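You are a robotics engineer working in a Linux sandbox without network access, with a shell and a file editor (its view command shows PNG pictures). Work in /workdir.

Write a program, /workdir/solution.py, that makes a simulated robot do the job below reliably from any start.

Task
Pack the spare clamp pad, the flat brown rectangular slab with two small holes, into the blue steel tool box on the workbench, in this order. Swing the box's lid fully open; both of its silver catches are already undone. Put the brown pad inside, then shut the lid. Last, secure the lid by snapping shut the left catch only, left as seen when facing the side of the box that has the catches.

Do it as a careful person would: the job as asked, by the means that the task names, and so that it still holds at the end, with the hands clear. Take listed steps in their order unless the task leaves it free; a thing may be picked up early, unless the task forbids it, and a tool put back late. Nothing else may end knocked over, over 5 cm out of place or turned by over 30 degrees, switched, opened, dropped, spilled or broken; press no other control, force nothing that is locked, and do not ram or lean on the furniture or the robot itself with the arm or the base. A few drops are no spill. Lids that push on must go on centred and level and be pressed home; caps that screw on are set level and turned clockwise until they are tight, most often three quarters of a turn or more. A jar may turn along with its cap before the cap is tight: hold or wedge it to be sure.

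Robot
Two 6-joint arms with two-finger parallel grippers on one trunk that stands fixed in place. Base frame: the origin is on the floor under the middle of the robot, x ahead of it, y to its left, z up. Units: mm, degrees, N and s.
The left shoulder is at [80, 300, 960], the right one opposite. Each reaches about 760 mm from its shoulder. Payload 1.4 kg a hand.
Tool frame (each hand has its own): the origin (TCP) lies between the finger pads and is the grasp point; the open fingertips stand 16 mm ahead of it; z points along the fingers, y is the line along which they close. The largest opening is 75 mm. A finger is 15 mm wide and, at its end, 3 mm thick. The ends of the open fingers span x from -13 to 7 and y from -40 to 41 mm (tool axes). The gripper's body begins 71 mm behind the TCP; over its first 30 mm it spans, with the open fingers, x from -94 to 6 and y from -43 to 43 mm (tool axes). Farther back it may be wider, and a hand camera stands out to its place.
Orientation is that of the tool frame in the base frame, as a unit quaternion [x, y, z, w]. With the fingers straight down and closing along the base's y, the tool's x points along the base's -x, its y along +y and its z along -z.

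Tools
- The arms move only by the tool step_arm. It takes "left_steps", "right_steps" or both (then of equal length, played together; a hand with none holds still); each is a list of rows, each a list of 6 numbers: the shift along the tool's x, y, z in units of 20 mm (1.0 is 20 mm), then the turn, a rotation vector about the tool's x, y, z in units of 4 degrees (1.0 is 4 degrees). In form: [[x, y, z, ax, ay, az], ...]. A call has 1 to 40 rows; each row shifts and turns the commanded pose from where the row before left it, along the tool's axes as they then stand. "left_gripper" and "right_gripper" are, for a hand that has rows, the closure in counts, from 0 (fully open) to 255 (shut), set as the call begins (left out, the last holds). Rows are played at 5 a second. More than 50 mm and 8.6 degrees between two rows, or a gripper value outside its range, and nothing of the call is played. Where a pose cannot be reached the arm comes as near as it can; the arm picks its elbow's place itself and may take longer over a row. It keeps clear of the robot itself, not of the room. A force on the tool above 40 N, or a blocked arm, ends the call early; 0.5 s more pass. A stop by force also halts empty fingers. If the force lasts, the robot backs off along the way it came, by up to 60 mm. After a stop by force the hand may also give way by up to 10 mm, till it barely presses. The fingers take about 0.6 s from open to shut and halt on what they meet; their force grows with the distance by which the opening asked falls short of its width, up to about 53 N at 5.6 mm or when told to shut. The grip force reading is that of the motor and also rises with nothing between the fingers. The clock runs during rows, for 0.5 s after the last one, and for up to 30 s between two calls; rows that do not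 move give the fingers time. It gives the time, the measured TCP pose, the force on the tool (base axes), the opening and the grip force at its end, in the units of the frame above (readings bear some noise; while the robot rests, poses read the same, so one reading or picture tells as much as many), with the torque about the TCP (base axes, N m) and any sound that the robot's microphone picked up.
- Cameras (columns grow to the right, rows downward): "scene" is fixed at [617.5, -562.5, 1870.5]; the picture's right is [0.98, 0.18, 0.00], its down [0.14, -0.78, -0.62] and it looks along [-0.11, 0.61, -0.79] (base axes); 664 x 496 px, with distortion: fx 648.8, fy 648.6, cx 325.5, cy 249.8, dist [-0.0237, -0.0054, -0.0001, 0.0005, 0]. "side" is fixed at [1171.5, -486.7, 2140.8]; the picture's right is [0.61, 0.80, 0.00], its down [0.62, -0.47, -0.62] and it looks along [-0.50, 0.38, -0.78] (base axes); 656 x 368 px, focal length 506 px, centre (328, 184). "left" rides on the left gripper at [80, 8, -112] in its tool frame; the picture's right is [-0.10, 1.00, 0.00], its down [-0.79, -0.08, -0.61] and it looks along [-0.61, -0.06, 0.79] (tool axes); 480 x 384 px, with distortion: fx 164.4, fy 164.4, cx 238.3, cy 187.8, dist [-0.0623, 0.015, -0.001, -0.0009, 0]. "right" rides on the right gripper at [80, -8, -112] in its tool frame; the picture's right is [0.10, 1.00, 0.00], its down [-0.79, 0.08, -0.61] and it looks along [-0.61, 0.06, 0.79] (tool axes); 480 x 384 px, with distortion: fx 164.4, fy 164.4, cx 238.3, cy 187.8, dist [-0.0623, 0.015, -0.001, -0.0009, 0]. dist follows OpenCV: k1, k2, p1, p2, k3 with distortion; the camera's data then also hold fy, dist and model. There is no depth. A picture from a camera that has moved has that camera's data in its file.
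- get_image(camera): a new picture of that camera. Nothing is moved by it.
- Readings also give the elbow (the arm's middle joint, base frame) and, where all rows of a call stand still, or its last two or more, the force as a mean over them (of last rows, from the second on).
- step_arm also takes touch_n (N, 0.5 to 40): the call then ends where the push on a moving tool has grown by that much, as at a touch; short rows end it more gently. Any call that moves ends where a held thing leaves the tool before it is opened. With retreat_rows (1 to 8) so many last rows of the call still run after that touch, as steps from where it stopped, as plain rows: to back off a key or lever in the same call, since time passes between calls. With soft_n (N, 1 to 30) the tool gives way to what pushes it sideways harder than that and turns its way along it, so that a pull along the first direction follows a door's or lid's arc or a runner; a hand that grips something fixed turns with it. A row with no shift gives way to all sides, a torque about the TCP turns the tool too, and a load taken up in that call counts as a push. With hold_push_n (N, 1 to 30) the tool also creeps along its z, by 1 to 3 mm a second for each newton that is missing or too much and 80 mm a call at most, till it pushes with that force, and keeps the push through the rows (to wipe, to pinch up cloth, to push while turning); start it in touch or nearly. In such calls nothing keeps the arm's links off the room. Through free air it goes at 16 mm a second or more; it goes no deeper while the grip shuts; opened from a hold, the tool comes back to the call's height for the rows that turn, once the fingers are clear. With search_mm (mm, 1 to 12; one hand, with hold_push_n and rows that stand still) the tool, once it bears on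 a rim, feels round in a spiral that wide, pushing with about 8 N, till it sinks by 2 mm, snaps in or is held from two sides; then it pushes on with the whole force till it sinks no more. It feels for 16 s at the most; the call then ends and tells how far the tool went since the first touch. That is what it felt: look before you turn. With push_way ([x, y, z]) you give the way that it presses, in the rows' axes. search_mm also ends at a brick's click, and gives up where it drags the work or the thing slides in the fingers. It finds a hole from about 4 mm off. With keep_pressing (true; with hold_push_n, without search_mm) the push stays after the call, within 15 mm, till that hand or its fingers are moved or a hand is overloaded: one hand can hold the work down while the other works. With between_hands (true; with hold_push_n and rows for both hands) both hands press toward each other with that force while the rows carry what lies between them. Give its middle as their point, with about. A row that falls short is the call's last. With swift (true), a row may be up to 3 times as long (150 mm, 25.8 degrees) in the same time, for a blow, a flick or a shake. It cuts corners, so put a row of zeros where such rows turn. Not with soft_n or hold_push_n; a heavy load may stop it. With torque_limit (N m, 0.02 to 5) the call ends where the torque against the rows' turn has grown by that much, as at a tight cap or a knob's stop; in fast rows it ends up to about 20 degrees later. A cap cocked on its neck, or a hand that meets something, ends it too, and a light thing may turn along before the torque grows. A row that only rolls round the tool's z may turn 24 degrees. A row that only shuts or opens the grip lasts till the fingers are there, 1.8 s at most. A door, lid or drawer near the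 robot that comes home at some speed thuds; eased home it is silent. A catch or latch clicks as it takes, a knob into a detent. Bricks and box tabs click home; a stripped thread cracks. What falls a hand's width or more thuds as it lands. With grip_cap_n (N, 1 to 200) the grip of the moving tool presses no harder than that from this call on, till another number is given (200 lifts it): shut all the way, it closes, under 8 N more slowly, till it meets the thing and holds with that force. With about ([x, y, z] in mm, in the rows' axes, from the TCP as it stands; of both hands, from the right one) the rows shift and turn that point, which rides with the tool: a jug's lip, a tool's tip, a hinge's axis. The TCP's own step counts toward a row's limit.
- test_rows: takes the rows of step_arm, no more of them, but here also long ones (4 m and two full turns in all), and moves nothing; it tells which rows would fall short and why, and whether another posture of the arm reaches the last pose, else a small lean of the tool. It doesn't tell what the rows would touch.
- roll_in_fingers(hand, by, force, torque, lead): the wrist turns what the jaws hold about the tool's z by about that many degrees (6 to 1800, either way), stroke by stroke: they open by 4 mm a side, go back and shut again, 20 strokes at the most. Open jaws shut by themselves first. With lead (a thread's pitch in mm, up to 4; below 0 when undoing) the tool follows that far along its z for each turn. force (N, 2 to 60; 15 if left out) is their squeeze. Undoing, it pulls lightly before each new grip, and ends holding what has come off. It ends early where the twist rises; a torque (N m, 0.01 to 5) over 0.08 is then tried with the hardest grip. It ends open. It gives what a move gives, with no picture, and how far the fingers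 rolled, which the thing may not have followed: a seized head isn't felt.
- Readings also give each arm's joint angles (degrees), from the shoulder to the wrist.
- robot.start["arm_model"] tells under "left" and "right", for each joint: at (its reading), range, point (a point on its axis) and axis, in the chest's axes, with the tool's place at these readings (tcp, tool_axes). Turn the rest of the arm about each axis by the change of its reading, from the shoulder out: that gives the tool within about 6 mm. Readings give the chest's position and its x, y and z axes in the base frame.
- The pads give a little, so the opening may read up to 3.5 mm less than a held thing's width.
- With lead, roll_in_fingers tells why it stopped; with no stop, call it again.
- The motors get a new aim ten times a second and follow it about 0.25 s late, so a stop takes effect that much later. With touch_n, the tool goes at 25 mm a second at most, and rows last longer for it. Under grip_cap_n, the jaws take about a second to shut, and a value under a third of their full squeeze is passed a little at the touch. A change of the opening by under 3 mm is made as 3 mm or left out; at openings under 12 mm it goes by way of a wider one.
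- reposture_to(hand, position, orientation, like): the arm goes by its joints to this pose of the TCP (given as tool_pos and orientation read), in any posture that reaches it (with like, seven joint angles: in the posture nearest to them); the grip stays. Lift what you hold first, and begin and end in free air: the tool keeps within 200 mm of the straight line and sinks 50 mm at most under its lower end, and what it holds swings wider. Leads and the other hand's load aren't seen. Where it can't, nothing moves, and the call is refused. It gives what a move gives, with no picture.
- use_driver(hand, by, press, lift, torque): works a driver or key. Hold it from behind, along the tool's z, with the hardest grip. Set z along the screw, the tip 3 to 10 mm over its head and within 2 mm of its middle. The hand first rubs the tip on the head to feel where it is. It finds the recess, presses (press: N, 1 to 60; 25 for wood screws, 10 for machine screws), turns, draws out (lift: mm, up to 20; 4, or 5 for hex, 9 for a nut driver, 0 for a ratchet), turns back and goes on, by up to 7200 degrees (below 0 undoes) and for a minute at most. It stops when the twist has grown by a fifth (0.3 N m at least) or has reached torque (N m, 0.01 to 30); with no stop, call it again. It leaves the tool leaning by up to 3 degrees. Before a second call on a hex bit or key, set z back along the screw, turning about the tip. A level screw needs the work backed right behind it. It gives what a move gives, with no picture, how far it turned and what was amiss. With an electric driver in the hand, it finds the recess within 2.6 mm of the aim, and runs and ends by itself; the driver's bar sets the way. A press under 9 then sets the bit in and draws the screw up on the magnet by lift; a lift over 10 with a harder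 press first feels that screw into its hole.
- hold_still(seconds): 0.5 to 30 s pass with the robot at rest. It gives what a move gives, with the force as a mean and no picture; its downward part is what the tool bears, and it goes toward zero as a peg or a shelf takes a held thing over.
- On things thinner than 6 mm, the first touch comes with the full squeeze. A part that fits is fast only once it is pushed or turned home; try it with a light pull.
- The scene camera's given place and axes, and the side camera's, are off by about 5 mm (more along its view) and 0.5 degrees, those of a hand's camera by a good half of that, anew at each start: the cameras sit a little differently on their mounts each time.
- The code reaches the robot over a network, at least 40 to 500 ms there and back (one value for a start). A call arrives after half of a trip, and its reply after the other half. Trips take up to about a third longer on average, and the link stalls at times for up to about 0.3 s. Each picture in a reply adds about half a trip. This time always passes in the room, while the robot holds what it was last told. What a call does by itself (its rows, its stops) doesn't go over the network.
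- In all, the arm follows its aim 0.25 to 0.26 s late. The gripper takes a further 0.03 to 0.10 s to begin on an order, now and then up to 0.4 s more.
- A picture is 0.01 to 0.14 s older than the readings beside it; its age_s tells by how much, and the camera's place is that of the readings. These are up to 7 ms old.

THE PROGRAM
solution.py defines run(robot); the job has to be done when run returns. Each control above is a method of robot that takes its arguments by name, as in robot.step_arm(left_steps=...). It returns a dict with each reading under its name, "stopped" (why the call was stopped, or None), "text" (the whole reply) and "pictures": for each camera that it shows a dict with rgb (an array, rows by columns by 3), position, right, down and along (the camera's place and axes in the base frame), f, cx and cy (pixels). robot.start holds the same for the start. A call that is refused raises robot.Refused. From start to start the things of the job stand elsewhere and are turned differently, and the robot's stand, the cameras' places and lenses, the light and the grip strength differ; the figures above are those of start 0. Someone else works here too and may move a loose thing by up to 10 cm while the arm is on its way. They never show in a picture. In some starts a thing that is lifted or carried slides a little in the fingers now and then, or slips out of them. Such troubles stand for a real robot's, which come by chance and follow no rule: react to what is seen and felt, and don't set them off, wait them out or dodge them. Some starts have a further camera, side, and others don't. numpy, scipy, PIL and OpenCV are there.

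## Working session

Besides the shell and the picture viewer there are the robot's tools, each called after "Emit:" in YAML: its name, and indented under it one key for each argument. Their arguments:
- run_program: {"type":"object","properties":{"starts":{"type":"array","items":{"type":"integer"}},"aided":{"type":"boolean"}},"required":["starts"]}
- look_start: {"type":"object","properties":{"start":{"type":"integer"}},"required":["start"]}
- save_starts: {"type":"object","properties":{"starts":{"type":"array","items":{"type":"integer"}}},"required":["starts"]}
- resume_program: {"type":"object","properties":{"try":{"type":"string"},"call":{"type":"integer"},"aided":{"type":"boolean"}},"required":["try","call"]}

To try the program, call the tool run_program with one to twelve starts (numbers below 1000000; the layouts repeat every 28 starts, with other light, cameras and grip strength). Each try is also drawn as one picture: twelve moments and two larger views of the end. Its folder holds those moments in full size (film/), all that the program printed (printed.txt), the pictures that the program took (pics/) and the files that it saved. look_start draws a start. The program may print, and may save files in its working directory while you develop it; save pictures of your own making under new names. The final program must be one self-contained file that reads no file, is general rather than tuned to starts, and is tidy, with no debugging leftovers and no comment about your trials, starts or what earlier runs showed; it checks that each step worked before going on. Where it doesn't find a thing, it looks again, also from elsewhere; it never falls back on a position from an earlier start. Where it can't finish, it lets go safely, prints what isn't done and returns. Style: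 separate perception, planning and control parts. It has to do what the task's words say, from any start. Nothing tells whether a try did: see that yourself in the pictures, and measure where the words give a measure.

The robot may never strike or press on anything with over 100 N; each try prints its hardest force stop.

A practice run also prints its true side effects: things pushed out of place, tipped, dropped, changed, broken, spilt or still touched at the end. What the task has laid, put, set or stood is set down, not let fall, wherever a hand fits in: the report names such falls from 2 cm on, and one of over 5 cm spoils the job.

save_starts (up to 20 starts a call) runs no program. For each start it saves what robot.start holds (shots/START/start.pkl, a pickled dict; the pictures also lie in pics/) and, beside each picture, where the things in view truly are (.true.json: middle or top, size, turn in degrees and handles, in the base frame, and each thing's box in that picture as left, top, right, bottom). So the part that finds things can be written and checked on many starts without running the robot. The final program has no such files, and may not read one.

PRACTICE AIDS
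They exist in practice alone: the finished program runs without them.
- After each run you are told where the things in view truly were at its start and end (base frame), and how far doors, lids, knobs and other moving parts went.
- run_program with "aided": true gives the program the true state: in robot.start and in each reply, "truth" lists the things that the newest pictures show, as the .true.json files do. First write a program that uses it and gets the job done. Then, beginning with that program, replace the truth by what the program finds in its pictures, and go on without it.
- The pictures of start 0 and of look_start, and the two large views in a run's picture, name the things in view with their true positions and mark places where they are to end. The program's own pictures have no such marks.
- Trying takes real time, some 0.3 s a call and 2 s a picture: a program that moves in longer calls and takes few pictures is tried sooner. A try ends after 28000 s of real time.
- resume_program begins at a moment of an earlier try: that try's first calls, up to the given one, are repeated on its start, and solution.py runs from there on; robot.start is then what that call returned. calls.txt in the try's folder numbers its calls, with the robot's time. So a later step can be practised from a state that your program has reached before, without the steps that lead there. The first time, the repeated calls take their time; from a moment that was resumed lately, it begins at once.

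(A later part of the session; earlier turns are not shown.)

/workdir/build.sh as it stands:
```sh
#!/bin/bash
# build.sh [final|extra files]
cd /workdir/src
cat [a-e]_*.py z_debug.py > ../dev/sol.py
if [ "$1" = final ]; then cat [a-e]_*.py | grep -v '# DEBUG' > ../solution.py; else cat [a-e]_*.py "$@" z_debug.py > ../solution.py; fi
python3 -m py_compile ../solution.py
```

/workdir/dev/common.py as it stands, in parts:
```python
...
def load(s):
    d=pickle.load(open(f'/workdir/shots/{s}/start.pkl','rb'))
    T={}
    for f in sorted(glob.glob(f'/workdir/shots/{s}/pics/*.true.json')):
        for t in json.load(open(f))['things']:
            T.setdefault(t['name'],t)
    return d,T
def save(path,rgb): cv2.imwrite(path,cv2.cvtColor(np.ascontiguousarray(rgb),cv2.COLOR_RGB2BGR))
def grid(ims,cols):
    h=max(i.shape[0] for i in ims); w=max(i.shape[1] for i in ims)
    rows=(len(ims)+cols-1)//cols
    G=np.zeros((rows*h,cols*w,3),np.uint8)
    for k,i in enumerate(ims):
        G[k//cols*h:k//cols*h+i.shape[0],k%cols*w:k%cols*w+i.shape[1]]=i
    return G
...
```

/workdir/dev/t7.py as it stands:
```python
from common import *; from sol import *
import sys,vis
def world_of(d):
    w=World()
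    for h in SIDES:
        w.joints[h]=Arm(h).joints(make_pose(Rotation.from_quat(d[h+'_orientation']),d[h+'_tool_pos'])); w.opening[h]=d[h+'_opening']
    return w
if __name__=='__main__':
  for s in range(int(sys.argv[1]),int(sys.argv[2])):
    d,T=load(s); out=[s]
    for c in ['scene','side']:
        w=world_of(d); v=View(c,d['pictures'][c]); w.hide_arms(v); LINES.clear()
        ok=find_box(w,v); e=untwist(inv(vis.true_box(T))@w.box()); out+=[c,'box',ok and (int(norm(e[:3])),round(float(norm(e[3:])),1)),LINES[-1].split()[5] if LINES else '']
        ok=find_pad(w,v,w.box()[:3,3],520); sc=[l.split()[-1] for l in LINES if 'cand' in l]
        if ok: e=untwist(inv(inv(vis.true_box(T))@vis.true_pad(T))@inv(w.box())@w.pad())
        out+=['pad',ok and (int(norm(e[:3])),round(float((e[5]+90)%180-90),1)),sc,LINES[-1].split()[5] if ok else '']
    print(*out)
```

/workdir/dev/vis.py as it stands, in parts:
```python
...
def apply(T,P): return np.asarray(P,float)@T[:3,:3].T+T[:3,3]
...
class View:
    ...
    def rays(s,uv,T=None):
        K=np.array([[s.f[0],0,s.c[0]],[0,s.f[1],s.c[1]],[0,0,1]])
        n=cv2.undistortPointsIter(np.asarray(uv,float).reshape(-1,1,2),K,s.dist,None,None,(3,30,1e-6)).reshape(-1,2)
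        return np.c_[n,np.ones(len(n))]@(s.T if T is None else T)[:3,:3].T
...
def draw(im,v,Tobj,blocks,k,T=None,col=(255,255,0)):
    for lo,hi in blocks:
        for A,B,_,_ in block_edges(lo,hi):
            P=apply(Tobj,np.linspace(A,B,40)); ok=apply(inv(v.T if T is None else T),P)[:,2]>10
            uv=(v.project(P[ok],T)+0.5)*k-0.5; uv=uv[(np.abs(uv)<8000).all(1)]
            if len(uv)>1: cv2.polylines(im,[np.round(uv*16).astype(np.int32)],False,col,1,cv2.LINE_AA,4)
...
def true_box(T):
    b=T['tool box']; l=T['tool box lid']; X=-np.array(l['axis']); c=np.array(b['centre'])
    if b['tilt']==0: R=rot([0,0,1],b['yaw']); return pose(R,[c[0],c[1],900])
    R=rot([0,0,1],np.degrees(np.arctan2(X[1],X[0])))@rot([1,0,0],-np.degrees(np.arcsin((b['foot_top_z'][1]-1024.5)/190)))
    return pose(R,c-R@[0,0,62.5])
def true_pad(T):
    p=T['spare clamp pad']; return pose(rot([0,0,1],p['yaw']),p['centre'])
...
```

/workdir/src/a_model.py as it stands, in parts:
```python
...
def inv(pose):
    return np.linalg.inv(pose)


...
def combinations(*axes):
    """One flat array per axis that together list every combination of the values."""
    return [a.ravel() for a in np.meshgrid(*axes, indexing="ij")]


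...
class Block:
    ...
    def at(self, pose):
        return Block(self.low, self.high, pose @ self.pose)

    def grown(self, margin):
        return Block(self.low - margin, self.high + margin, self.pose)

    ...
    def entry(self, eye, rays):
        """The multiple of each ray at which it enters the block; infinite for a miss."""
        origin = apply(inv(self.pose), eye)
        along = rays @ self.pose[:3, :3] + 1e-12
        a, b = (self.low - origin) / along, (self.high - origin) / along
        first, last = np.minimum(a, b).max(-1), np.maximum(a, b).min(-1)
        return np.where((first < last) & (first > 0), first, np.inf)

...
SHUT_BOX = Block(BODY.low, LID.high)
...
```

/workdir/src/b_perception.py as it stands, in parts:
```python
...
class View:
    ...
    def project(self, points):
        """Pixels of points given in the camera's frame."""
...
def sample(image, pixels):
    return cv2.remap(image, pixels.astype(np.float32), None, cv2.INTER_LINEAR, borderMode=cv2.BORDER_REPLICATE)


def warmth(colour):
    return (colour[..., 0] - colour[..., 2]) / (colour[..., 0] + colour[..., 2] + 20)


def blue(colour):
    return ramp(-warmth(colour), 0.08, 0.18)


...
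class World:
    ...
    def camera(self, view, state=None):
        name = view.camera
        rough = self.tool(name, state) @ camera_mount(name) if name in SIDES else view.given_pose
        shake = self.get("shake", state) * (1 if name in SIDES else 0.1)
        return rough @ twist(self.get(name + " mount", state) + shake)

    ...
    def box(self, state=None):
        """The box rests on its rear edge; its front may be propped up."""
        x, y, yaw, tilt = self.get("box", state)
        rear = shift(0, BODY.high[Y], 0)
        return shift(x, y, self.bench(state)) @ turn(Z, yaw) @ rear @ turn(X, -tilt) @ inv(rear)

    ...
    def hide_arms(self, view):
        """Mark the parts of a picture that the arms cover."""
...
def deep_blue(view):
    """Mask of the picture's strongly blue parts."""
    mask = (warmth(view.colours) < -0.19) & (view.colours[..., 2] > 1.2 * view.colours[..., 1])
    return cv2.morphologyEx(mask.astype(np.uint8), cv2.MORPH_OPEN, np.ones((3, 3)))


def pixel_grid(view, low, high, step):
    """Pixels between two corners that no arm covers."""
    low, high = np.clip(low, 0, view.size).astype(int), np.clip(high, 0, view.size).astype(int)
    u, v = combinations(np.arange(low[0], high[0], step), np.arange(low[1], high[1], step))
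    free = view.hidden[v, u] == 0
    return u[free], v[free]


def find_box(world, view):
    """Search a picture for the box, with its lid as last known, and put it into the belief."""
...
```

View /workdir/start0/pics/000_scene.png

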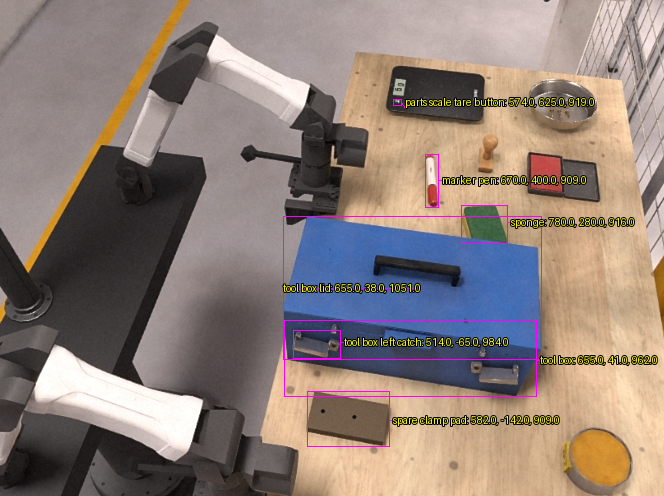

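```bash
cd /workdir && cat dev/vis.py | head -60; python3 -c "
import json,glob
f=sorted(glob.glob('shots/0/pics/*.true.json'))
d=json.load(open(f[0])); print(f)
for ff in f:
  for t in json.load(open(ff))['things']:
    if 'box' in t['name'] or 'pad' in t['name'] or 'catch' in t['name']: print(t)
" | head -12
```

```text
import numpy as np, cv2
from kin import *
from scipy.optimize import least_squares

def apply(T,P): return np.asarray(P,float)@T[:3,:3].T+T[:3,3]
def twist(v): return pose(Rot.from_rotvec(np.radians(v[3:])).as_matrix(),v[:3])
GAM=2.2
class View:
    def __init__(s,p):
        s.rgb=p['rgb']; s.h,s.w=s.rgb.shape[:2]
        R=np.column_stack([p['right'],p['down'],p['along']]); u,_,vt=np.linalg.svd(R)
        s.T=pose(u@vt,p['position']); s.f=np.array([p['f'],p.get('fy',p['f'])]); s.c=np.array([p['cx'],p['cy']],float)
        s.dist=np.asarray(p.get('dist',np.zeros(5)),float)
        s.img=cv2.GaussianBlur((s.rgb.astype(np.float32)/255)**GAM,(0,0),0.6)
    def project(s,P,T=None):
        Q=apply(inv(s.T if T is None else T),P); z=np.maximum(Q[...,2],1.0)
        x,y=Q[...,0]/z,Q[...,1]/z; r2=np.minimum(x*x+y*y,6.0 if s.f[0]<300 else 1.5); k1,k2,p1,p2,k3=s.dist
        g=1+r2*(k1+r2*(k2+r2*k3))
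        return np.stack([x*g+2*p1*x*y+p2*(r2+2*x*x),y*g+p1*(r2+2*y*y)+2*p2*x*y],-1)*s.f+s.c
    def rays(s,uv,T=None):
        K=np.array([[s.f[0],0,s.c[0]],[0,s.f[1],s.c[1]],[0,0,1]])
        n=cv2.undistortPointsIter(np.asarray(uv,float).reshape(-1,1,2),K,s.dist,None,None,(3,30,1e-6)).reshape(-1,2)
        return np.c_[n,np.ones(len(n))]@(s.T if T is None else T)[:3,:3].T
    def sample(s,uv):
        return cv2.remap(s.img,uv[...,0].astype(np.float32),uv[...,1].astype(np.float32),cv2.INTER_LINEAR,borderMode=cv2.BORDER_REPLICATE)
def block_edges(lo,hi):
    E=[];b=np.array([lo,hi],float)
    for ax in range(3):
        u,v=[a for a in range(3) if a!=ax]
        for i in(0,1):
            for j in (0,1):
                A=np.zeros(3);A[u]=b[i,u];A[v]=b[j,v];B=A.copy();A[ax]=b[0,ax];B[ax]=b[1,ax]
                E.append((A,B,np.eye(3)[u]*(2*i-1),np.eye(3)[v]*(2*j-1)))
    return E
def draw(im,v,Tobj,blocks,k,T=None,col=(255,255,0)):
    for lo,hi in blocks:
        for A,B,_,_ in block_edges(lo,hi):
            P=apply(Tobj,np.linspace(A,B,40)); ok=apply(inv(v.T if T is None else T),P)[:,2]>10
            uv=(v.project(P[ok],T)+0.5)*k-0.5; uv=uv[(np.abs(uv)<8000).all(1)]
            if len(uv)>1: cv2.polylines(im,[np.round(uv*16).astype(np.int32)],False,col,1,cv2.LINE_AA,4)
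def big(v,k): return cv2.resize(v.rgb,None,fx=k,fy=k,interpolation=cv2.INTER_CUBIC)
def blue(c):
    return np.clip(((c[...,2]-c[...,0])/(c[...,2]+c[...,0]+20)-0.08)/0.10,0,1)
def outline(v,Tcam,Tobj,lo,hi,step=5,creases=False):
    eye=apply(inv(Tobj),Tcam[:3,3]); P=[];N=[];K=[]
    for A,B,n1,n2 in block_edges(lo,hi):
        a,b=(eye-A)@n1>0,(eye-A)@n2>0
        if not(a or b) or (a and b and not creases): continue
        S=A+np.linspace(0.01,0.99,300)[:,None]*(B-A); W=apply(Tobj,S)
        uv=v.project(W,Tcam); ok=(apply(inv(Tcam),W)[:,2]>15)&(uv>4).all(1)&(uv<[v.w-5,v.h-5]).all(1)
        if ok.sum()<3: continue
        S,uv=S[ok],uv[ok]; t=np.gradient(uv,axis=0); L=np.linalg.norm(t,axis=1); n=t[:,::-1]*[1,-1]/L[:,None]
        o=v.project(apply(Tobj,S+n1+n2),Tcam)-uv; n*=np.sign((o*n).sum(1))[:,None]
        _,idx=np.unique((np.cumsum(L)/step).astype(int),return_index=True)
        P.append(S[idx]);N.append(n[idx]);K.append(np.full(len(idx),a and b))
    if not P: return np.zeros((0,3)),np.zeros((0,2)),np.zeros(0,bool)
    return np.vstack(P),np.vstack(N),np.concatenate(K)
def brown(c):
    r,g,b=c[...,0],c[...,1],c[...,2]
    return np.clip(((r-b)/(r+b+20)-0.04)/0.06,0,1)*np.clip((150-r)/20,0,1)
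['shots/0/pics/000_left.true.json', 'shots/0/pics/000_right.true.json', 'shots/0/pics/000_scene.true.json', 'shots/0/pics/000_side.true.json']
{'name': 'tool box lid', 'centre': [655.0, 38.0, 1051.0], 'handles': [[655.0, -68.0, 1043.0]], 'moves': 'turns', 'axis': [-1.0, 0.0, 0.0], 'pivot': [655.0, 139.0, 1024.0], 'now': -0.0, 'shut_open': [0.0, 100.0]}
{'name': 'spare clamp pad', 'centre': [582.0, -142.0, 909.0], 'size': [120.0, 62.0, 18.0], 'yaw': -1.0, 'tilt': 0, 'foot_top_z': [900.0, 917.0]}
{'name': 'tool box', 'centre': [655.0, 41.0, 962.0], 'size': [380.0, 190.0, 125.0], 'yaw': 0.0, 'tilt': 0, 'foot_top_z': [900.0, 1025.0], 'box': [-30, 236, 182, 401]}
{'name': 'tool box left catch', 'centre': [514.0, -65.0, 984.0], 'handles': [[504.0, -71.0, 984.0]], 'moves': 'turns', 'axis': [0.0, -1.0, 0.0], 'pivot': [545.0, -54.0, 989.0], 'now': 80.0, 'shut_open': [0.0, 80.0]}
{'name': 'tool box lid', 'centre': [655.0, 38.0, 1051.0], 'handles': [[655.0, -68.0, 1043.0]], 'moves': 'turns', 'axis': [-1.0, 0.0, 0.0], 'pivot': [655.0, 139.0, 1024.0], 'now': -0.0, 'shut_open': [0.0, 100.0]}
{'name': 'spare clamp pad', 'centre': [582.0, -142.0, 909.0], 'size': [120.0, 62.0, 18.0], 'yaw': -1.0, 'tilt': 0, 'foot_top_z': [900.0, 917.0], 'box': [301, 278, 370, 322]}
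{'name': 'tool box', 'centre': [655.0, 41.0, 962.0], 'size': [380.0, 190.0, 125.0], 'yaw': 0.0, 'tilt': 0, 'foot_top_z': [900.0, 1025.0], 'box': [304, 266, 504, 400]}
{'name': 'tool box left catch', 'centre': [514.0, -65.0, 984.0], 'handles': [[504.0, -71.0, 984.0]], 'moves': 'turns', 'axis': [0.0, -1.0, 0.0], 'pivot': [545.0, -54.0, 989.0], 'now': 80.0, 'shut_open': [0.0, 80.0], 'box': [423, 362, 504, 400]}
{'name': 'tool box lid', 'centre': [655.0, 38.0, 1051.0], 'handles': [[655.0, -68.0, 1043.0]], 'moves': 'turns', 'axis': [-1.0, 0.0, 0.0], 'pivot': [655.0, 139.0, 1024.0], 'now': -0.0, 'shut_open': [0.0, 100.0], 'box': [283, 216, 541, 359]}
{'name': 'spare clamp pad', 'centre': [582.0, -142.0, 909.0], 'size': [120.0, 62.0, 18.0], 'yaw': -1.0, 'tilt': 0, 'foot_top_z': [900.0, 917.0], 'box': [307, 391, 389, 446]}
{'name': 'tool box', 'centre': [655.0, 41.0, 962.0], 'size': [380.0, 190.0, 125.0], 'yaw': 0.0, 'tilt': 0, 'foot_top_z': [900.0, 1025.0], 'box': [284, 320, 536, 396]}
```

```bash
cd /workdir/dev && cat > t8.py <<'EOF'
from common import *; from sol import *
from t7 import world_of
import vis
ims=[]
for s,c in [(7,'scene'),(22,'scene'),(26,'scene'),(13,'side'),(31,'side'),(35,'side'),(39,'side'),(32,'side'),(24,'scene')]:
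    d,T=load(s); w=world_of(d); v=View(c,d['pictures'][c]); w.hide_arms(v)
    im=d['pictures'][c]['rgb'].copy()
    m=deep_blue(v)
    cs,_=cv2.findContours(m,cv2.RETR_LIST,cv2.CHAIN_APPROX_NONE); cv2.drawContours(im,cs,-1,(255,0,0),1)
    cs,_=cv2.findContours(v.hidden,cv2.RETR_LIST,cv2.CHAIN_APPROX_NONE); cv2.drawContours(im,cs,-1,(0,255,0),1)
    if find_box(w,v): vis.draw(im,vis.View(d['pictures'][c]),w.box(),[(SHUT_BOX.low,SHUT_BOX.high)],1)
    ims.append(im)
save('../view/z.png',grid(ims,3))
EOF
python3 t8.py
```

```text
(no output)
```

View /workdir/view/z.png

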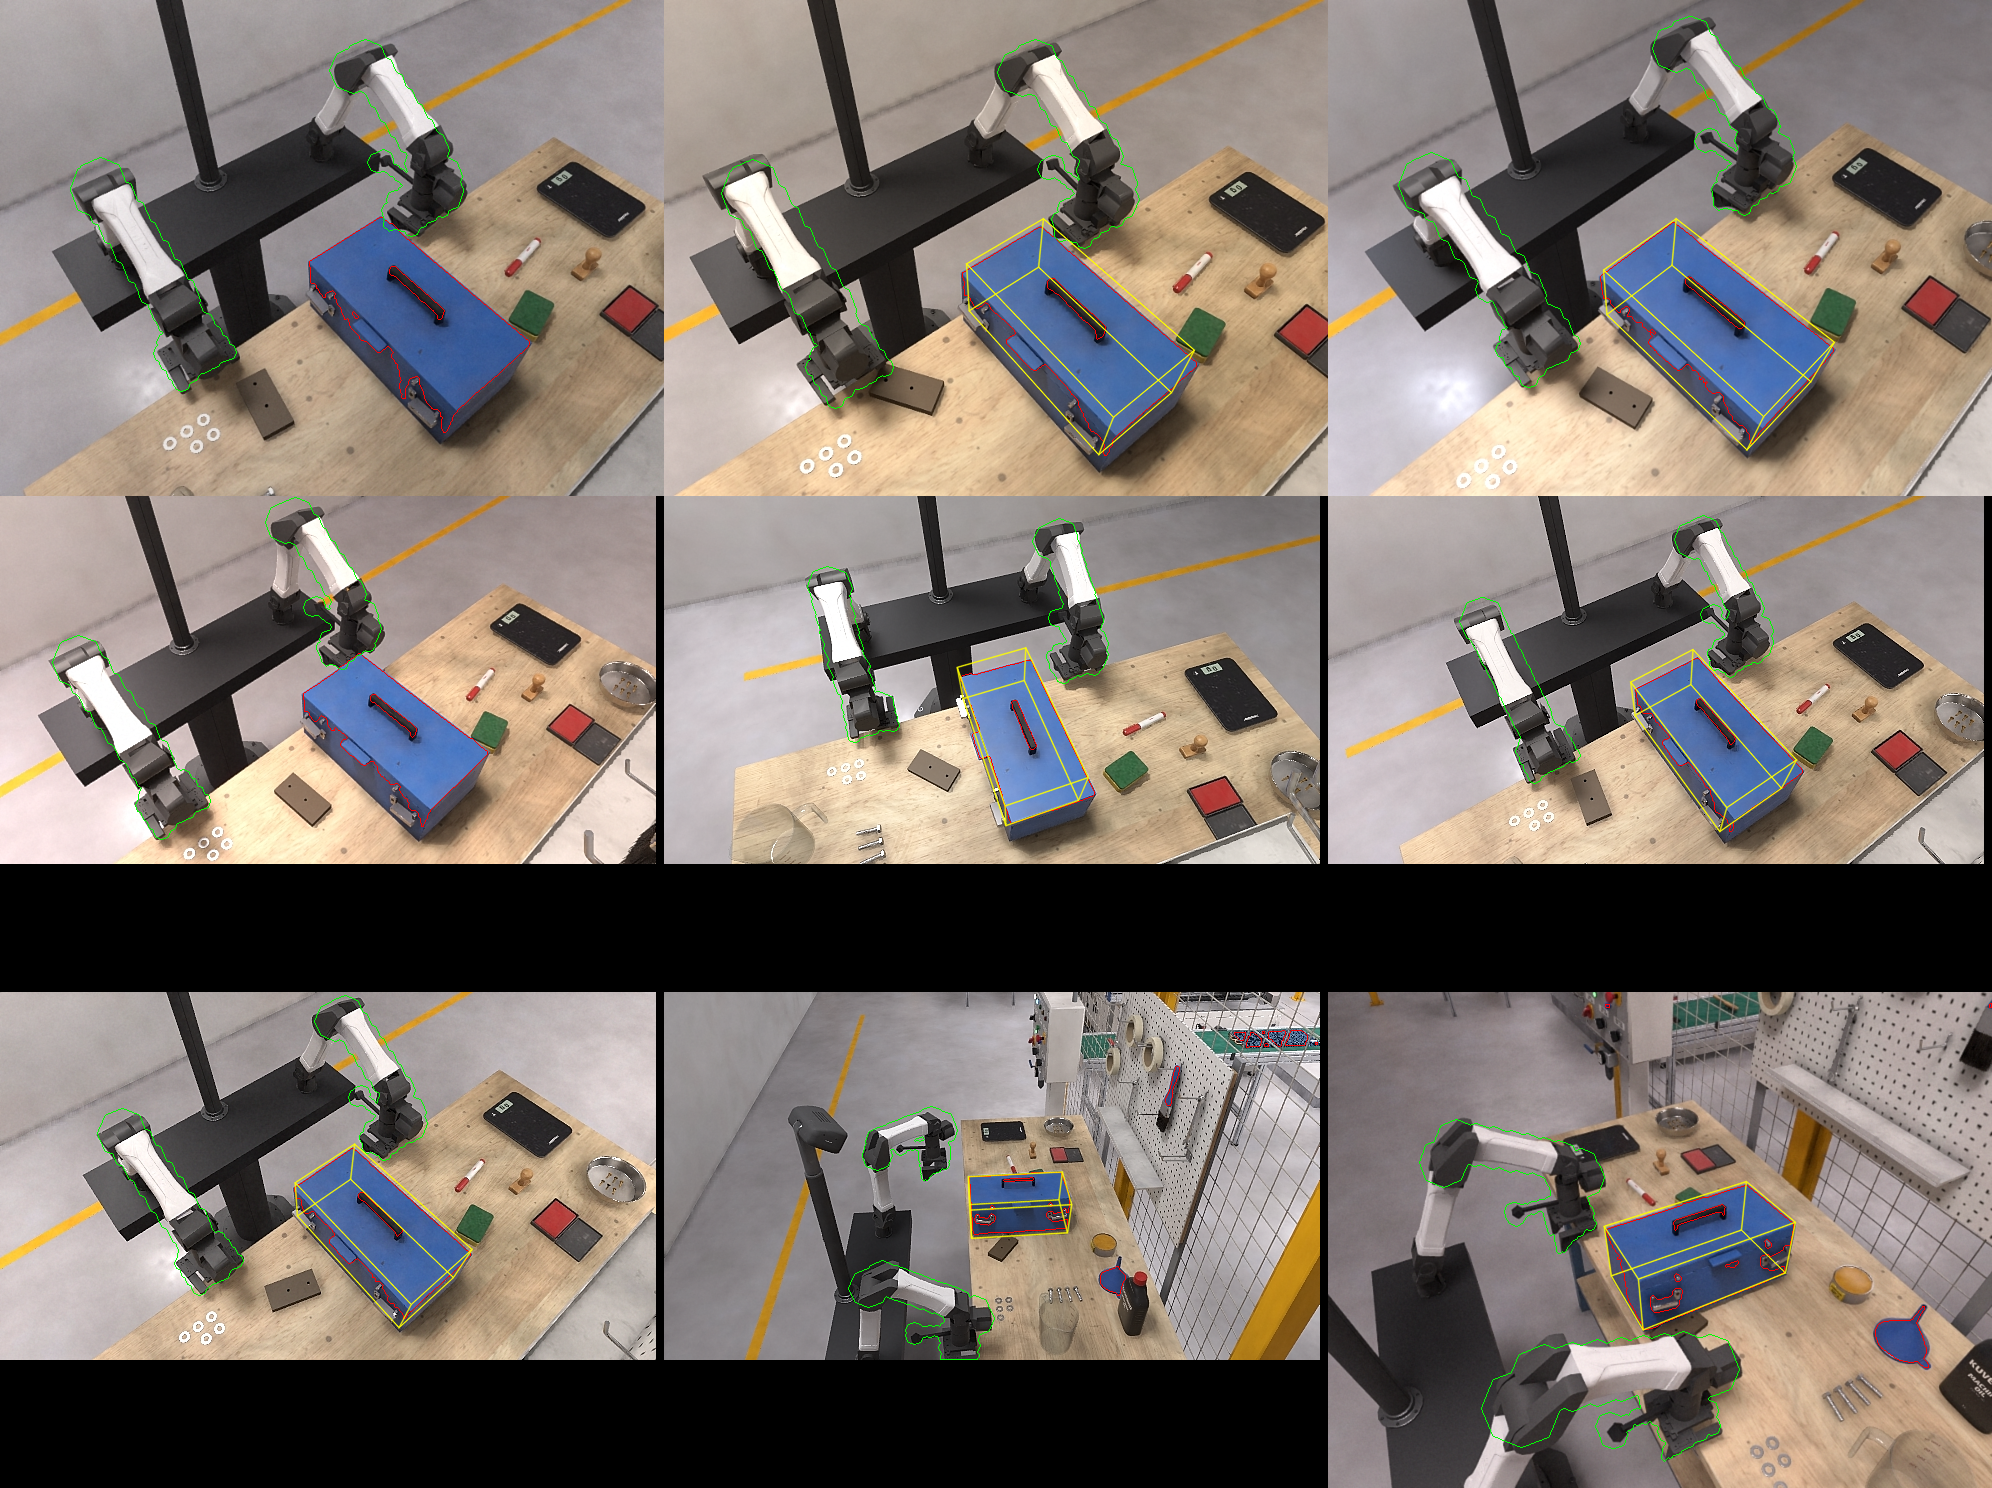

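```bash
cd /workdir/dev && cat > t8.py <<'EOF'
from common import *; from sol import *
from t7 import world_of
import vis
rows=[]
for s in range(40):
  d,T=load(s); w=world_of(d); out=[s]
  for c in ['scene','side']:
    v=View(c,d['pictures'][c]); w.hide_arms(v); cam=w.camera(v)
    u,vv=pixel_grid(v,(0,0),v.size,2); rays=v.rays(np.c_[u,vv])@cam[:3,:3].T; B=SHUT_BOX.at(vis.true_box(T))
    ins=np.isfinite(B.grown(-18).entry(cam[:3,3],rays)); ring=np.isfinite(B.grown(150).entry(cam[:3,3],rays))&np.isinf(B.grown(25).entry(cam[:3,3],rays))
    t=warmth(v.colours)[vv,u]
    out+=[c[:2],*[int(100*x) for x in np.percentile(t[ins],[10,50,80,88])],'|',*[int(100*x) for x in np.percentile(t[ring],[0.5,5,50,90])],'|',int(100*np.percentile(t,30))]
  print(*out)
EOF
python3 t8.py
```

```text
0 sc -40 -35 -26 -21 | 2 3 17 20 | 3 si -39 -34 -29 -21 | -3 0 14 18 | 1
1 sc -41 -35 -26 -21 | -4 0 13 16 | 0 si -41 -35 -27 -21 | -12 1 15 19 | 1
2 sc -45 -39 -27 -21 | -3 -1 13 16 | 0 si -45 -39 -31 -28 | -7 -4 9 12 | -3
3 sc -42 -37 -27 -21 | -1 0 13 17 | 0 si -41 -36 -29 -20 | -3 0 16 19 | 1
4 sc -40 -34 -27 -23 | 1 2 17 20 | 3 si -38 -34 -32 -31 | -32 4 19 30 | 5
5 sc -38 -33 -24 -19 | -30 -2 13 21 | 2 si -41 -35 -24 -18 | 0 0 14 18 | 2
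6 sc -42 -37 -31 -28 | -34 -2 12 15 | -2 si -54 -49 -42 -36 | -18 -15 0 3 | -12
7 sc -41 -36 -25 -17 | -4 0 14 17 | 1 si -43 -38 -27 -24 | -4 0 13 17 | 0
8 sc -40 -35 -24 -19 | -2 1 15 20 | 1 si -47 -42 -33 -29 | -7 -6 8 11 | -4
9 sc -47 -43 -34 -28 | -6 -4 8 12 | -4 si -41 -35 -31 -30 | -11 -5 8 12 | -3
10 sc -39 -33 -24 -18 | -13 2 17 21 | 3 si -42 -37 -26 -20 | -1 0 15 18 | 1
11 sc -41 -35 -27 -22 | -28 -2 12 17 | 0 si -43 -37 -26 -21 | 0 0 16 18 | 1
12 sc -46 -41 -31 -26 | -9 -3 10 14 | -3 si -47 -41 -31 -26 | -41 -4 10 12 | -3
13 sc -43 -38 -26 -22 | -1 0 13 17 | 0 si -38 -32 -24 -16 | 2 3 17 21 | 4
14 sc -42 -37 -24 -19 | -1 0 15 18 | 1 si -41 -34 -24 -21 | -8 0 15 18 | 1
15 sc -44 -39 -29 -25 | -4 -1 11 15 | -1 si -42 -36 -25 -20 | -26 -4 13 18 | 0
16 sc -40 -33 -24 -20 | 0 1 14 19 | 2 si -40 -32 -24 -20 | -33 1 16 20 | 2
17 sc -44 -38 -28 -23 | -8 -2 10 16 | -1 si -44 -34 -24 -22 | -37 -2 13 16 | 0
18 sc -46 -40 -30 -24 | -29 -3 11 14 | -2 si -45 -38 -29 -25 | -42 -5 10 12 | -4
19 sc -42 -36 -25 -18 | 0 1 16 19 | 2 si -38 -32 -23 -19 | -25 1 15 21 | 3
20 sc -42 -35 -27 -23 | -2 -1 12 17 | 0 si -44 -37 -25 -20 | -3 -2 12 15 | 0
21 sc -42 -35 -26 -22 | -1 0 12 16 | 0 si -44 -38 -28 -24 | -15 -1 13 15 | 0
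22 sc -37 -32 -27 -17 | 1 4 19 23 | 5 si -40 -34 -22 -17 | 3 4 19 22 | 5
23 sc -47 -41 -32 -26 | -6 -4 9 12 | -4 si -47 -42 -32 -27 | -6 -6 9 11 | -4
24 sc -41 -36 -28 -22 | -13 1 15 19 | 2 si -45 -40 -32 -26 | -2 -1 14 17 | 0
25 sc -40 -34 -24 -19 | -8 2 15 22 | 2 si -38 -31 -19 -12 | 5 6 20 24 | 7
26 sc -40 -34 -30 -23 | -4 0 15 18 | 1 si -42 -37 -35 -31 | -18 0 14 19 | 1
27 sc -46 -41 -30 -26 | -5 -4 9 12 | -4 si -46 -40 -29 -24 | -14 -3 12 14 | -1
28 sc -44 -38 -30 -25 | -2 -1 13 16 | 0 si -41 -37 -26 -22 | -5 0 13 17 | 0
29 sc -41 -35 -25 -18 | 1 2 17 20 | 3 si -42 -37 -28 -23 | -1 0 13 16 | 0
30 sc -37 -31 -22 -16 | 1 5 19 22 | 6 si -43 -38 -27 -22 | -15 0 14 17 | 0
31 sc -41 -36 -25 -20 | -12 1 15 20 | 2 si -34 -28 -24 -22 | -5 0 13 17 | 1
32 sc -44 -38 -31 -26 | -3 -1 12 16 | 0 si -42 -36 -30 -26 | -35 0 14 17 | 0
33 sc -40 -32 -22 -18 | -9 1 15 19 | 2 si -49 -44 -33 -28 | -10 -8 7 10 | -6
34 sc -41 -35 -28 -23 | -32 0 14 18 | 1 si -43 -37 -29 -25 | -1 0 14 17 | 0
35 sc -40 -35 -22 -19 | -3 1 14 18 | 1 si -39 -33 -29 -20 | -4 0 15 18 | 1
36 sc -44 -39 -29 -24 | -7 -2 11 14 | -1 si -45 -40 -30 -25 | -5 -4 10 13 | -2
37 sc -43 -38 -28 -23 | -2 -1 12 16 | 0 si -42 -38 -26 -23 | -4 0 13 16 | 0
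38 sc -44 -36 -26 -22 | -35 -1 12 16 | 0 si -43 -34 -24 -21 | -28 -1 13 16 | 0
39 sc -44 -37 -32 -26 | -8 -1 11 15 | -1 si -39 -34 -30 -24 | -4 0 15 18 | 2
```

```bash
cd /workdir/dev && cat > t8.py <<'EOF'
from common import *; from sol import *
from t7 import world_of
import vis
def white_balance(rgb):
    c=cv2.resize(rgb,None,fx=.25,fy=.25,interpolation=cv2.INTER_AREA).reshape(-1,3).astype(float)
    c=c[(warmth(c)>-0.16)&(c.min(1)>70)&(c.max(1)<240)]
    t=warmth(c); lo,hi=np.percentile(t,[8,25])
    g=np.median(c[(t>=lo)&(t<=hi)]/c[(t>=lo)&(t<=hi)].mean(1,keepdims=True),0)
    return 1/g
for s in range(40):
  d,T=load(s); w=world_of(d); out=[s]
  for c in ['scene','side','left','right']:
    rgb=d['pictures'][c]['rgb']; g=white_balance(rgb)
    cc=cv2.GaussianBlur(rgb.astype(np.float32),(0,0),1.5)*g; cc=cc[cc.mean(-1)>100]; t=warmth(cc); m=(t>0.09)&(t<0.3)
    out+=['|',c[:2],*[int(100*x) for x in g-1],'wood',int(100*np.median(t[m])),int(100*np.median(cc[m,0]/cc[m,1]))]
  print(*out)
EOF
python3 t8.py
```

```text
0 | sc -5 2 3 wood 14 110 | si -1 2 0 wood 14 110 | le -3 2 0 wood 14 111 | ri -3 2 1 wood 16 112
1 | sc 0 0 0 wood 14 110 | si -1 0 1 wood 14 110 | le -3 1 2 wood 14 109 | ri -2 1 1 wood 13 108
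2 | sc 0 1 -1 wood 14 110 | si 3 2 -5 wood 15 111 | le -1 2 -1 wood 13 109 | ri -1 1 0 wood 14 111
3 | sc 0 0 0 wood 14 110 | si -2 1 0 wood 14 110 | le -2 2 0 wood 14 111 | ri -6 1 6 wood 15 111
4 | sc -3 1 2 wood 15 111 | si -5 0 5 wood 14 110 | le -2 1 1 wood 15 111 | ri -4 1 2 wood 14 109
5 | sc -2 0 2 wood 14 110 | si -2 1 1 wood 14 109 | le 1 2 -3 wood 14 110 | ri 0 0 0 wood 14 110
6 | sc 0 3 -3 wood 14 110 | si 14 1 -12 wood 14 110 | le 4 1 -5 wood 14 112 | ri -1 2 0 wood 14 111
7 | sc -2 2 0 wood 14 110 | si 0 1 0 wood 14 110 | le -2 2 0 wood 14 111 | ri 0 1 -1 wood 15 111
8 | sc -2 1 1 wood 14 110 | si 5 0 -5 wood 14 109 | le -1 3 -2 wood 14 110 | ri -2 2 0 wood 14 109
9 | sc 4 1 -5 wood 14 110 | si 3 1 -4 wood 14 110 | le 2 1 -4 wood 13 110 | ri 3 1 -5 wood 15 112
10 | sc -4 2 2 wood 15 111 | si -2 1 0 wood 14 110 | le -2 1 0 wood 14 110 | ri -4 2 1 wood 15 111
11 | sc 0 0 -1 wood 14 111 | si -2 1 0 wood 14 110 | le -2 1 0 wood 14 110 | ri -2 2 0 wood 15 111
12 | sc 1 3 -4 wood 14 110 | si 3 3 -5 wood 14 111 | le 1 3 -4 wood 13 110 | ri 3 2 -5 wood 14 111
13 | sc 0 2 -1 wood 14 110 | si -5 2 3 wood 14 110 | le 0 2 -1 wood 13 109 | ri -5 2 3 wood 14 110
14 | sc -2 2 0 wood 15 110 | si -2 3 0 wood 15 110 | le 0 2 -2 wood 14 111 | ri 0 2 -1 wood 15 111
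15 | sc 0 2 -2 wood 14 110 | si -1 2 -1 wood 14 110 | le 0 2 -1 wood 13 110 | ri 0 2 -2 wood 14 110
16 | sc -2 1 1 wood 14 109 | si -2 1 1 wood 14 109 | le 0 1 0 wood 14 110 | ri -5 2 3 wood 15 110
17 | sc 1 1 -2 wood 15 111 | si 0 1 -1 wood 14 110 | le 1 1 -2 wood 14 111 | ri 1 0 -1 wood 15 111
18 | sc 1 2 -3 wood 14 110 | si 3 2 -5 wood 15 111 | le 4 2 -6 wood 13 110 | ri 2 3 -4 wood 15 111
19 | sc -3 2 2 wood 14 110 | si -4 2 2 wood 14 110 | le 0 2 -2 wood 15 112 | ri -5 3 2 wood 15 110
20 | sc 0 1 -1 wood 14 111 | si 0 0 -1 wood 14 111 | le -1 1 0 wood 14 111 | ri 1 1 -3 wood 15 111
21 | sc -1 2 0 wood 14 111 | si -1 3 -2 wood 14 110 | le 0 3 -3 wood 15 112 | ri -1 3 -1 wood 14 111
22 | sc -5 1 5 wood 14 110 | si -5 0 5 wood 14 110 | le -4 1 4 wood 14 110 | ri -4 1 4 wood 16 111
23 | sc 3 1 -5 wood 14 110 | si 4 1 -5 wood 14 110 | le 4 1 -5 wood 14 110 | ri 3 2 -5 wood 14 111
24 | sc -4 3 1 wood 14 110 | si -1 2 -1 wood 14 109 | le 4 2 -5 wood 14 111 | ri 4 3 -6 wood 15 111
25 | sc -2 0 2 wood 14 109 | si -8 1 7 wood 14 110 | le -6 2 4 wood 15 111 | ri -3 2 1 wood 15 110
26 | sc -2 2 0 wood 15 110 | si -2 2 0 wood 14 110 | le 0 1 -1 wood 16 112 | ri -2 2 0 wood 16 111
27 | sc 3 2 -5 wood 14 111 | si 1 1 -2 wood 14 110 | le 0 2 -2 wood 14 110 | ri 0 2 -3 wood 15 111
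28 | sc 0 1 -1 wood 14 110 | si -1 1 0 wood 14 110 | le 1 1 -2 wood 14 110 | ri -2 3 0 wood 15 111
29 | sc -3 0 3 wood 15 110 | si 1 0 0 wood 15 111 | le 1 0 0 wood 14 110 | ri -3 1 2 wood 15 110
30 | sc -7 3 5 wood 14 110 | si -1 1 0 wood 14 110 | le -2 1 0 wood 13 110 | ri -2 3 0 wood 15 111
31 | sc -2 1 1 wood 14 110 | si -1 1 0 wood 14 109 | le 0 1 0 wood 15 111 | ri -4 2 2 wood 15 110
32 | sc 0 2 -2 wood 15 110 | si -1 1 0 wood 15 111 | le -1 1 0 wood 15 111 | ri -8 3 5 wood 14 110
33 | sc -3 3 0 wood 15 111 | si 6 1 -7 wood 15 111 | le 1 2 -4 wood 12 109 | ri 1 2 -3 wood 15 112
34 | sc -1 1 0 wood 14 111 | si -1 1 0 wood 14 110 | le 0 1 -1 wood 14 111 | ri -1 2 -1 wood 15 111
35 | sc -2 1 1 wood 14 110 | si -2 2 0 wood 14 110 | le 4 1 -4 wood 14 111 | ri 0 2 -1 wood 15 111
36 | sc 0 3 -3 wood 14 110 | si 1 3 -4 wood 13 110 | le 0 3 -2 wood 14 111 | ri -3 3 0 wood 14 111
37 | sc 0 1 0 wood 14 110 | si -1 2 -1 wood 13 109 | le -1 2 0 wood 13 110 | ri -2 1 0 wood 14 110
38 | sc 0 1 -1 wood 14 109 | si 0 1 0 wood 13 109 | le 0 1 -1 wood 13 110 | ri -1 1 0 wood 14 110
39 | sc 0 1 -2 wood 14 110 | si -2 1 1 wood 14 110 | le 0 0 -1 wood 14 111 | ri 0 1 -1 wood 15 111
```

```bash
cd /workdir && python3 - <<'EOF'
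p='src/b_perception.py'; s=open(p).read()
s=s.replace('''class View:
    """One picture with its lens."""

    def __init__(self, camera, picture):
        self.camera = camera
        rgb = picture["rgb"].astype(np.float32)
''','''class View:
    """One picture with its lens."""

    def __init__(self, camera, picture, gains):
        self.camera = camera
        rgb = (picture["rgb"] * gains).astype(np.float32)
''')
s=s.replace('''def blue(colour):''','''def white_balance(rgb):
    """Gains that make the floor grey: apart from blue paint, it is the coolest thing in the room."""
    colours = cv2.resize(rgb, None, fx=0.25, fy=0.25, interpolation=cv2.INTER_AREA).reshape(-1, 3).astype(float)
    colours = colours[(warmth(colours) > -0.16) & (colours.min(1) > 70) & (colours.max(1) < 240)]
    if len(colours) < 200:
        return np.ones(3)
    floor = colours[np.argsort(warmth(colours))[len(colours) // 12:len(colours) // 4]]
    return 1 / np.median(floor / floor.mean(1, keepdims=True), 0)


def blue(colour):''')
s=s.replace("(warmth(view.colours) < -0.19) & (view.colours[..., 2] > 1.2 * view.colours[..., 1])","(warmth(view.colours) < -0.11) & (view.colours[..., 2] > 1.12 * view.colours[..., 1])")
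open(p,'w').write(s)
EOF
./build.sh; cd dev; cat > t8.py <<'EOF'
from common import *; from sol import *
from t7 import world_of
import vis
for s in range(0,40):
  d,T=load(s); w=world_of(d); out=[s]
  for c in ['scene','side']:
    p=d['pictures'][c]; v=View(c,p,white_balance(p['rgb'])); w.hide_arms(v); cam=w.camera(v)
    x,y=combinations(np.linspace(-35,35,9),np.linspace(-12,12,5))
    P=apply(inv(cam)@vis.true_pad(T),np.c_[x,y,0*x+9]); 
    col=np.median(sample(v.colours,v.project(P)[None])[0],0)
    t=warmth(v.colours); wood=np.median(v.colours[(t>.11)&(t<.19)],0)
    out+=['|',col.astype(int),'t',int(100*warmth(col)),'r/g',int(100*col[0]/col[1]),'wood',int(wood.mean()),'ratio',int(100*col.mean()/wood.mean())]
  if s%2==0: print(*out)
EOF
python3 t8.py
```

```text
0 | [107  94  76] t 14 r/g 113 wood 173 ratio 53 | [110  97  79] t 14 r/g 112 wood 169 ratio 56
2 | [98 88 72] t 14 r/g 111 wood 155 ratio 55 | [86 75 61] t 14 r/g 114 wood 144 ratio 51
4 | [76 66 51] t 16 r/g 115 wood 136 ratio 47 | [77 66 51] t 17 r/g 116 wood 132 ratio 49
6 | [81 70 54] t 17 r/g 116 wood 152 ratio 44 | [89 79 66] t 12 r/g 111 wood 154 ratio 50
8 | [106  90  69] t 19 r/g 117 wood 173 ratio 51 | [106  93  75] t 15 r/g 114 wood 167 ratio 54
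10 | [89 76 58] t 18 r/g 117 wood 150 ratio 50 | [92 81 65] t 15 r/g 113 wood 141 ratio 56
12 | [84 72 55] t 17 r/g 116 wood 141 ratio 50 | [105  91  71] t 17 r/g 115 wood 172 ratio 51
14 | [84 75 62] t 13 r/g 111 wood 131 ratio 56 | [92 80 62] t 17 r/g 115 wood 153 ratio 51
16 | [85 74 59] t 15 r/g 114 wood 185 ratio 39 | [94 81 62] t 18 r/g 116 wood 181 ratio 43
18 | [80 71 57] t 15 r/g 113 wood 132 ratio 52 | [80 69 53] t 17 r/g 115 wood 135 ratio 50
20 | [85 73 58] t 16 r/g 115 wood 169 ratio 42 | [93 81 64] t 16 r/g 115 wood 165 ratio 48
22 | [115 103  86] t 13 r/g 111 wood 161 ratio 62 | [91 80 64] t 15 r/g 114 wood 152 ratio 51
24 | [76 67 53] t 15 r/g 113 wood 156 ratio 42 | [90 82 69] t 11 r/g 109 wood 151 ratio 53
26 | [123 110  93] t 12 r/g 111 wood 159 ratio 68 | [94 81 64] t 16 r/g 115 wood 158 ratio 50
28 | [102  91  74] t 14 r/g 112 wood 161 ratio 55 | [88 76 59] t 17 r/g 115 wood 157 ratio 47
30 | [95 82 65] t 17 r/g 116 wood 151 ratio 53 | [99 87 70] t 15 r/g 113 wood 152 ratio 56
32 | [94 81 62] t 17 r/g 115 wood 155 ratio 51 | [82 70 54] t 18 r/g 116 wood 145 ratio 47
34 | [83 72 57] t 16 r/g 115 wood 152 ratio 46 | [80 69 53] t 17 r/g 116 wood 138 ratio 49
36 | [95 83 65] t 16 r/g 114 wood 164 ratio 49 | [91 81 68] t 13 r/g 112 wood 150 ratio 53
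38 | [125 107  83] t 18 r/g 116 wood 198 ratio 53 | [113  98  76] t 17 r/g 115 wood 181 ratio 52
```

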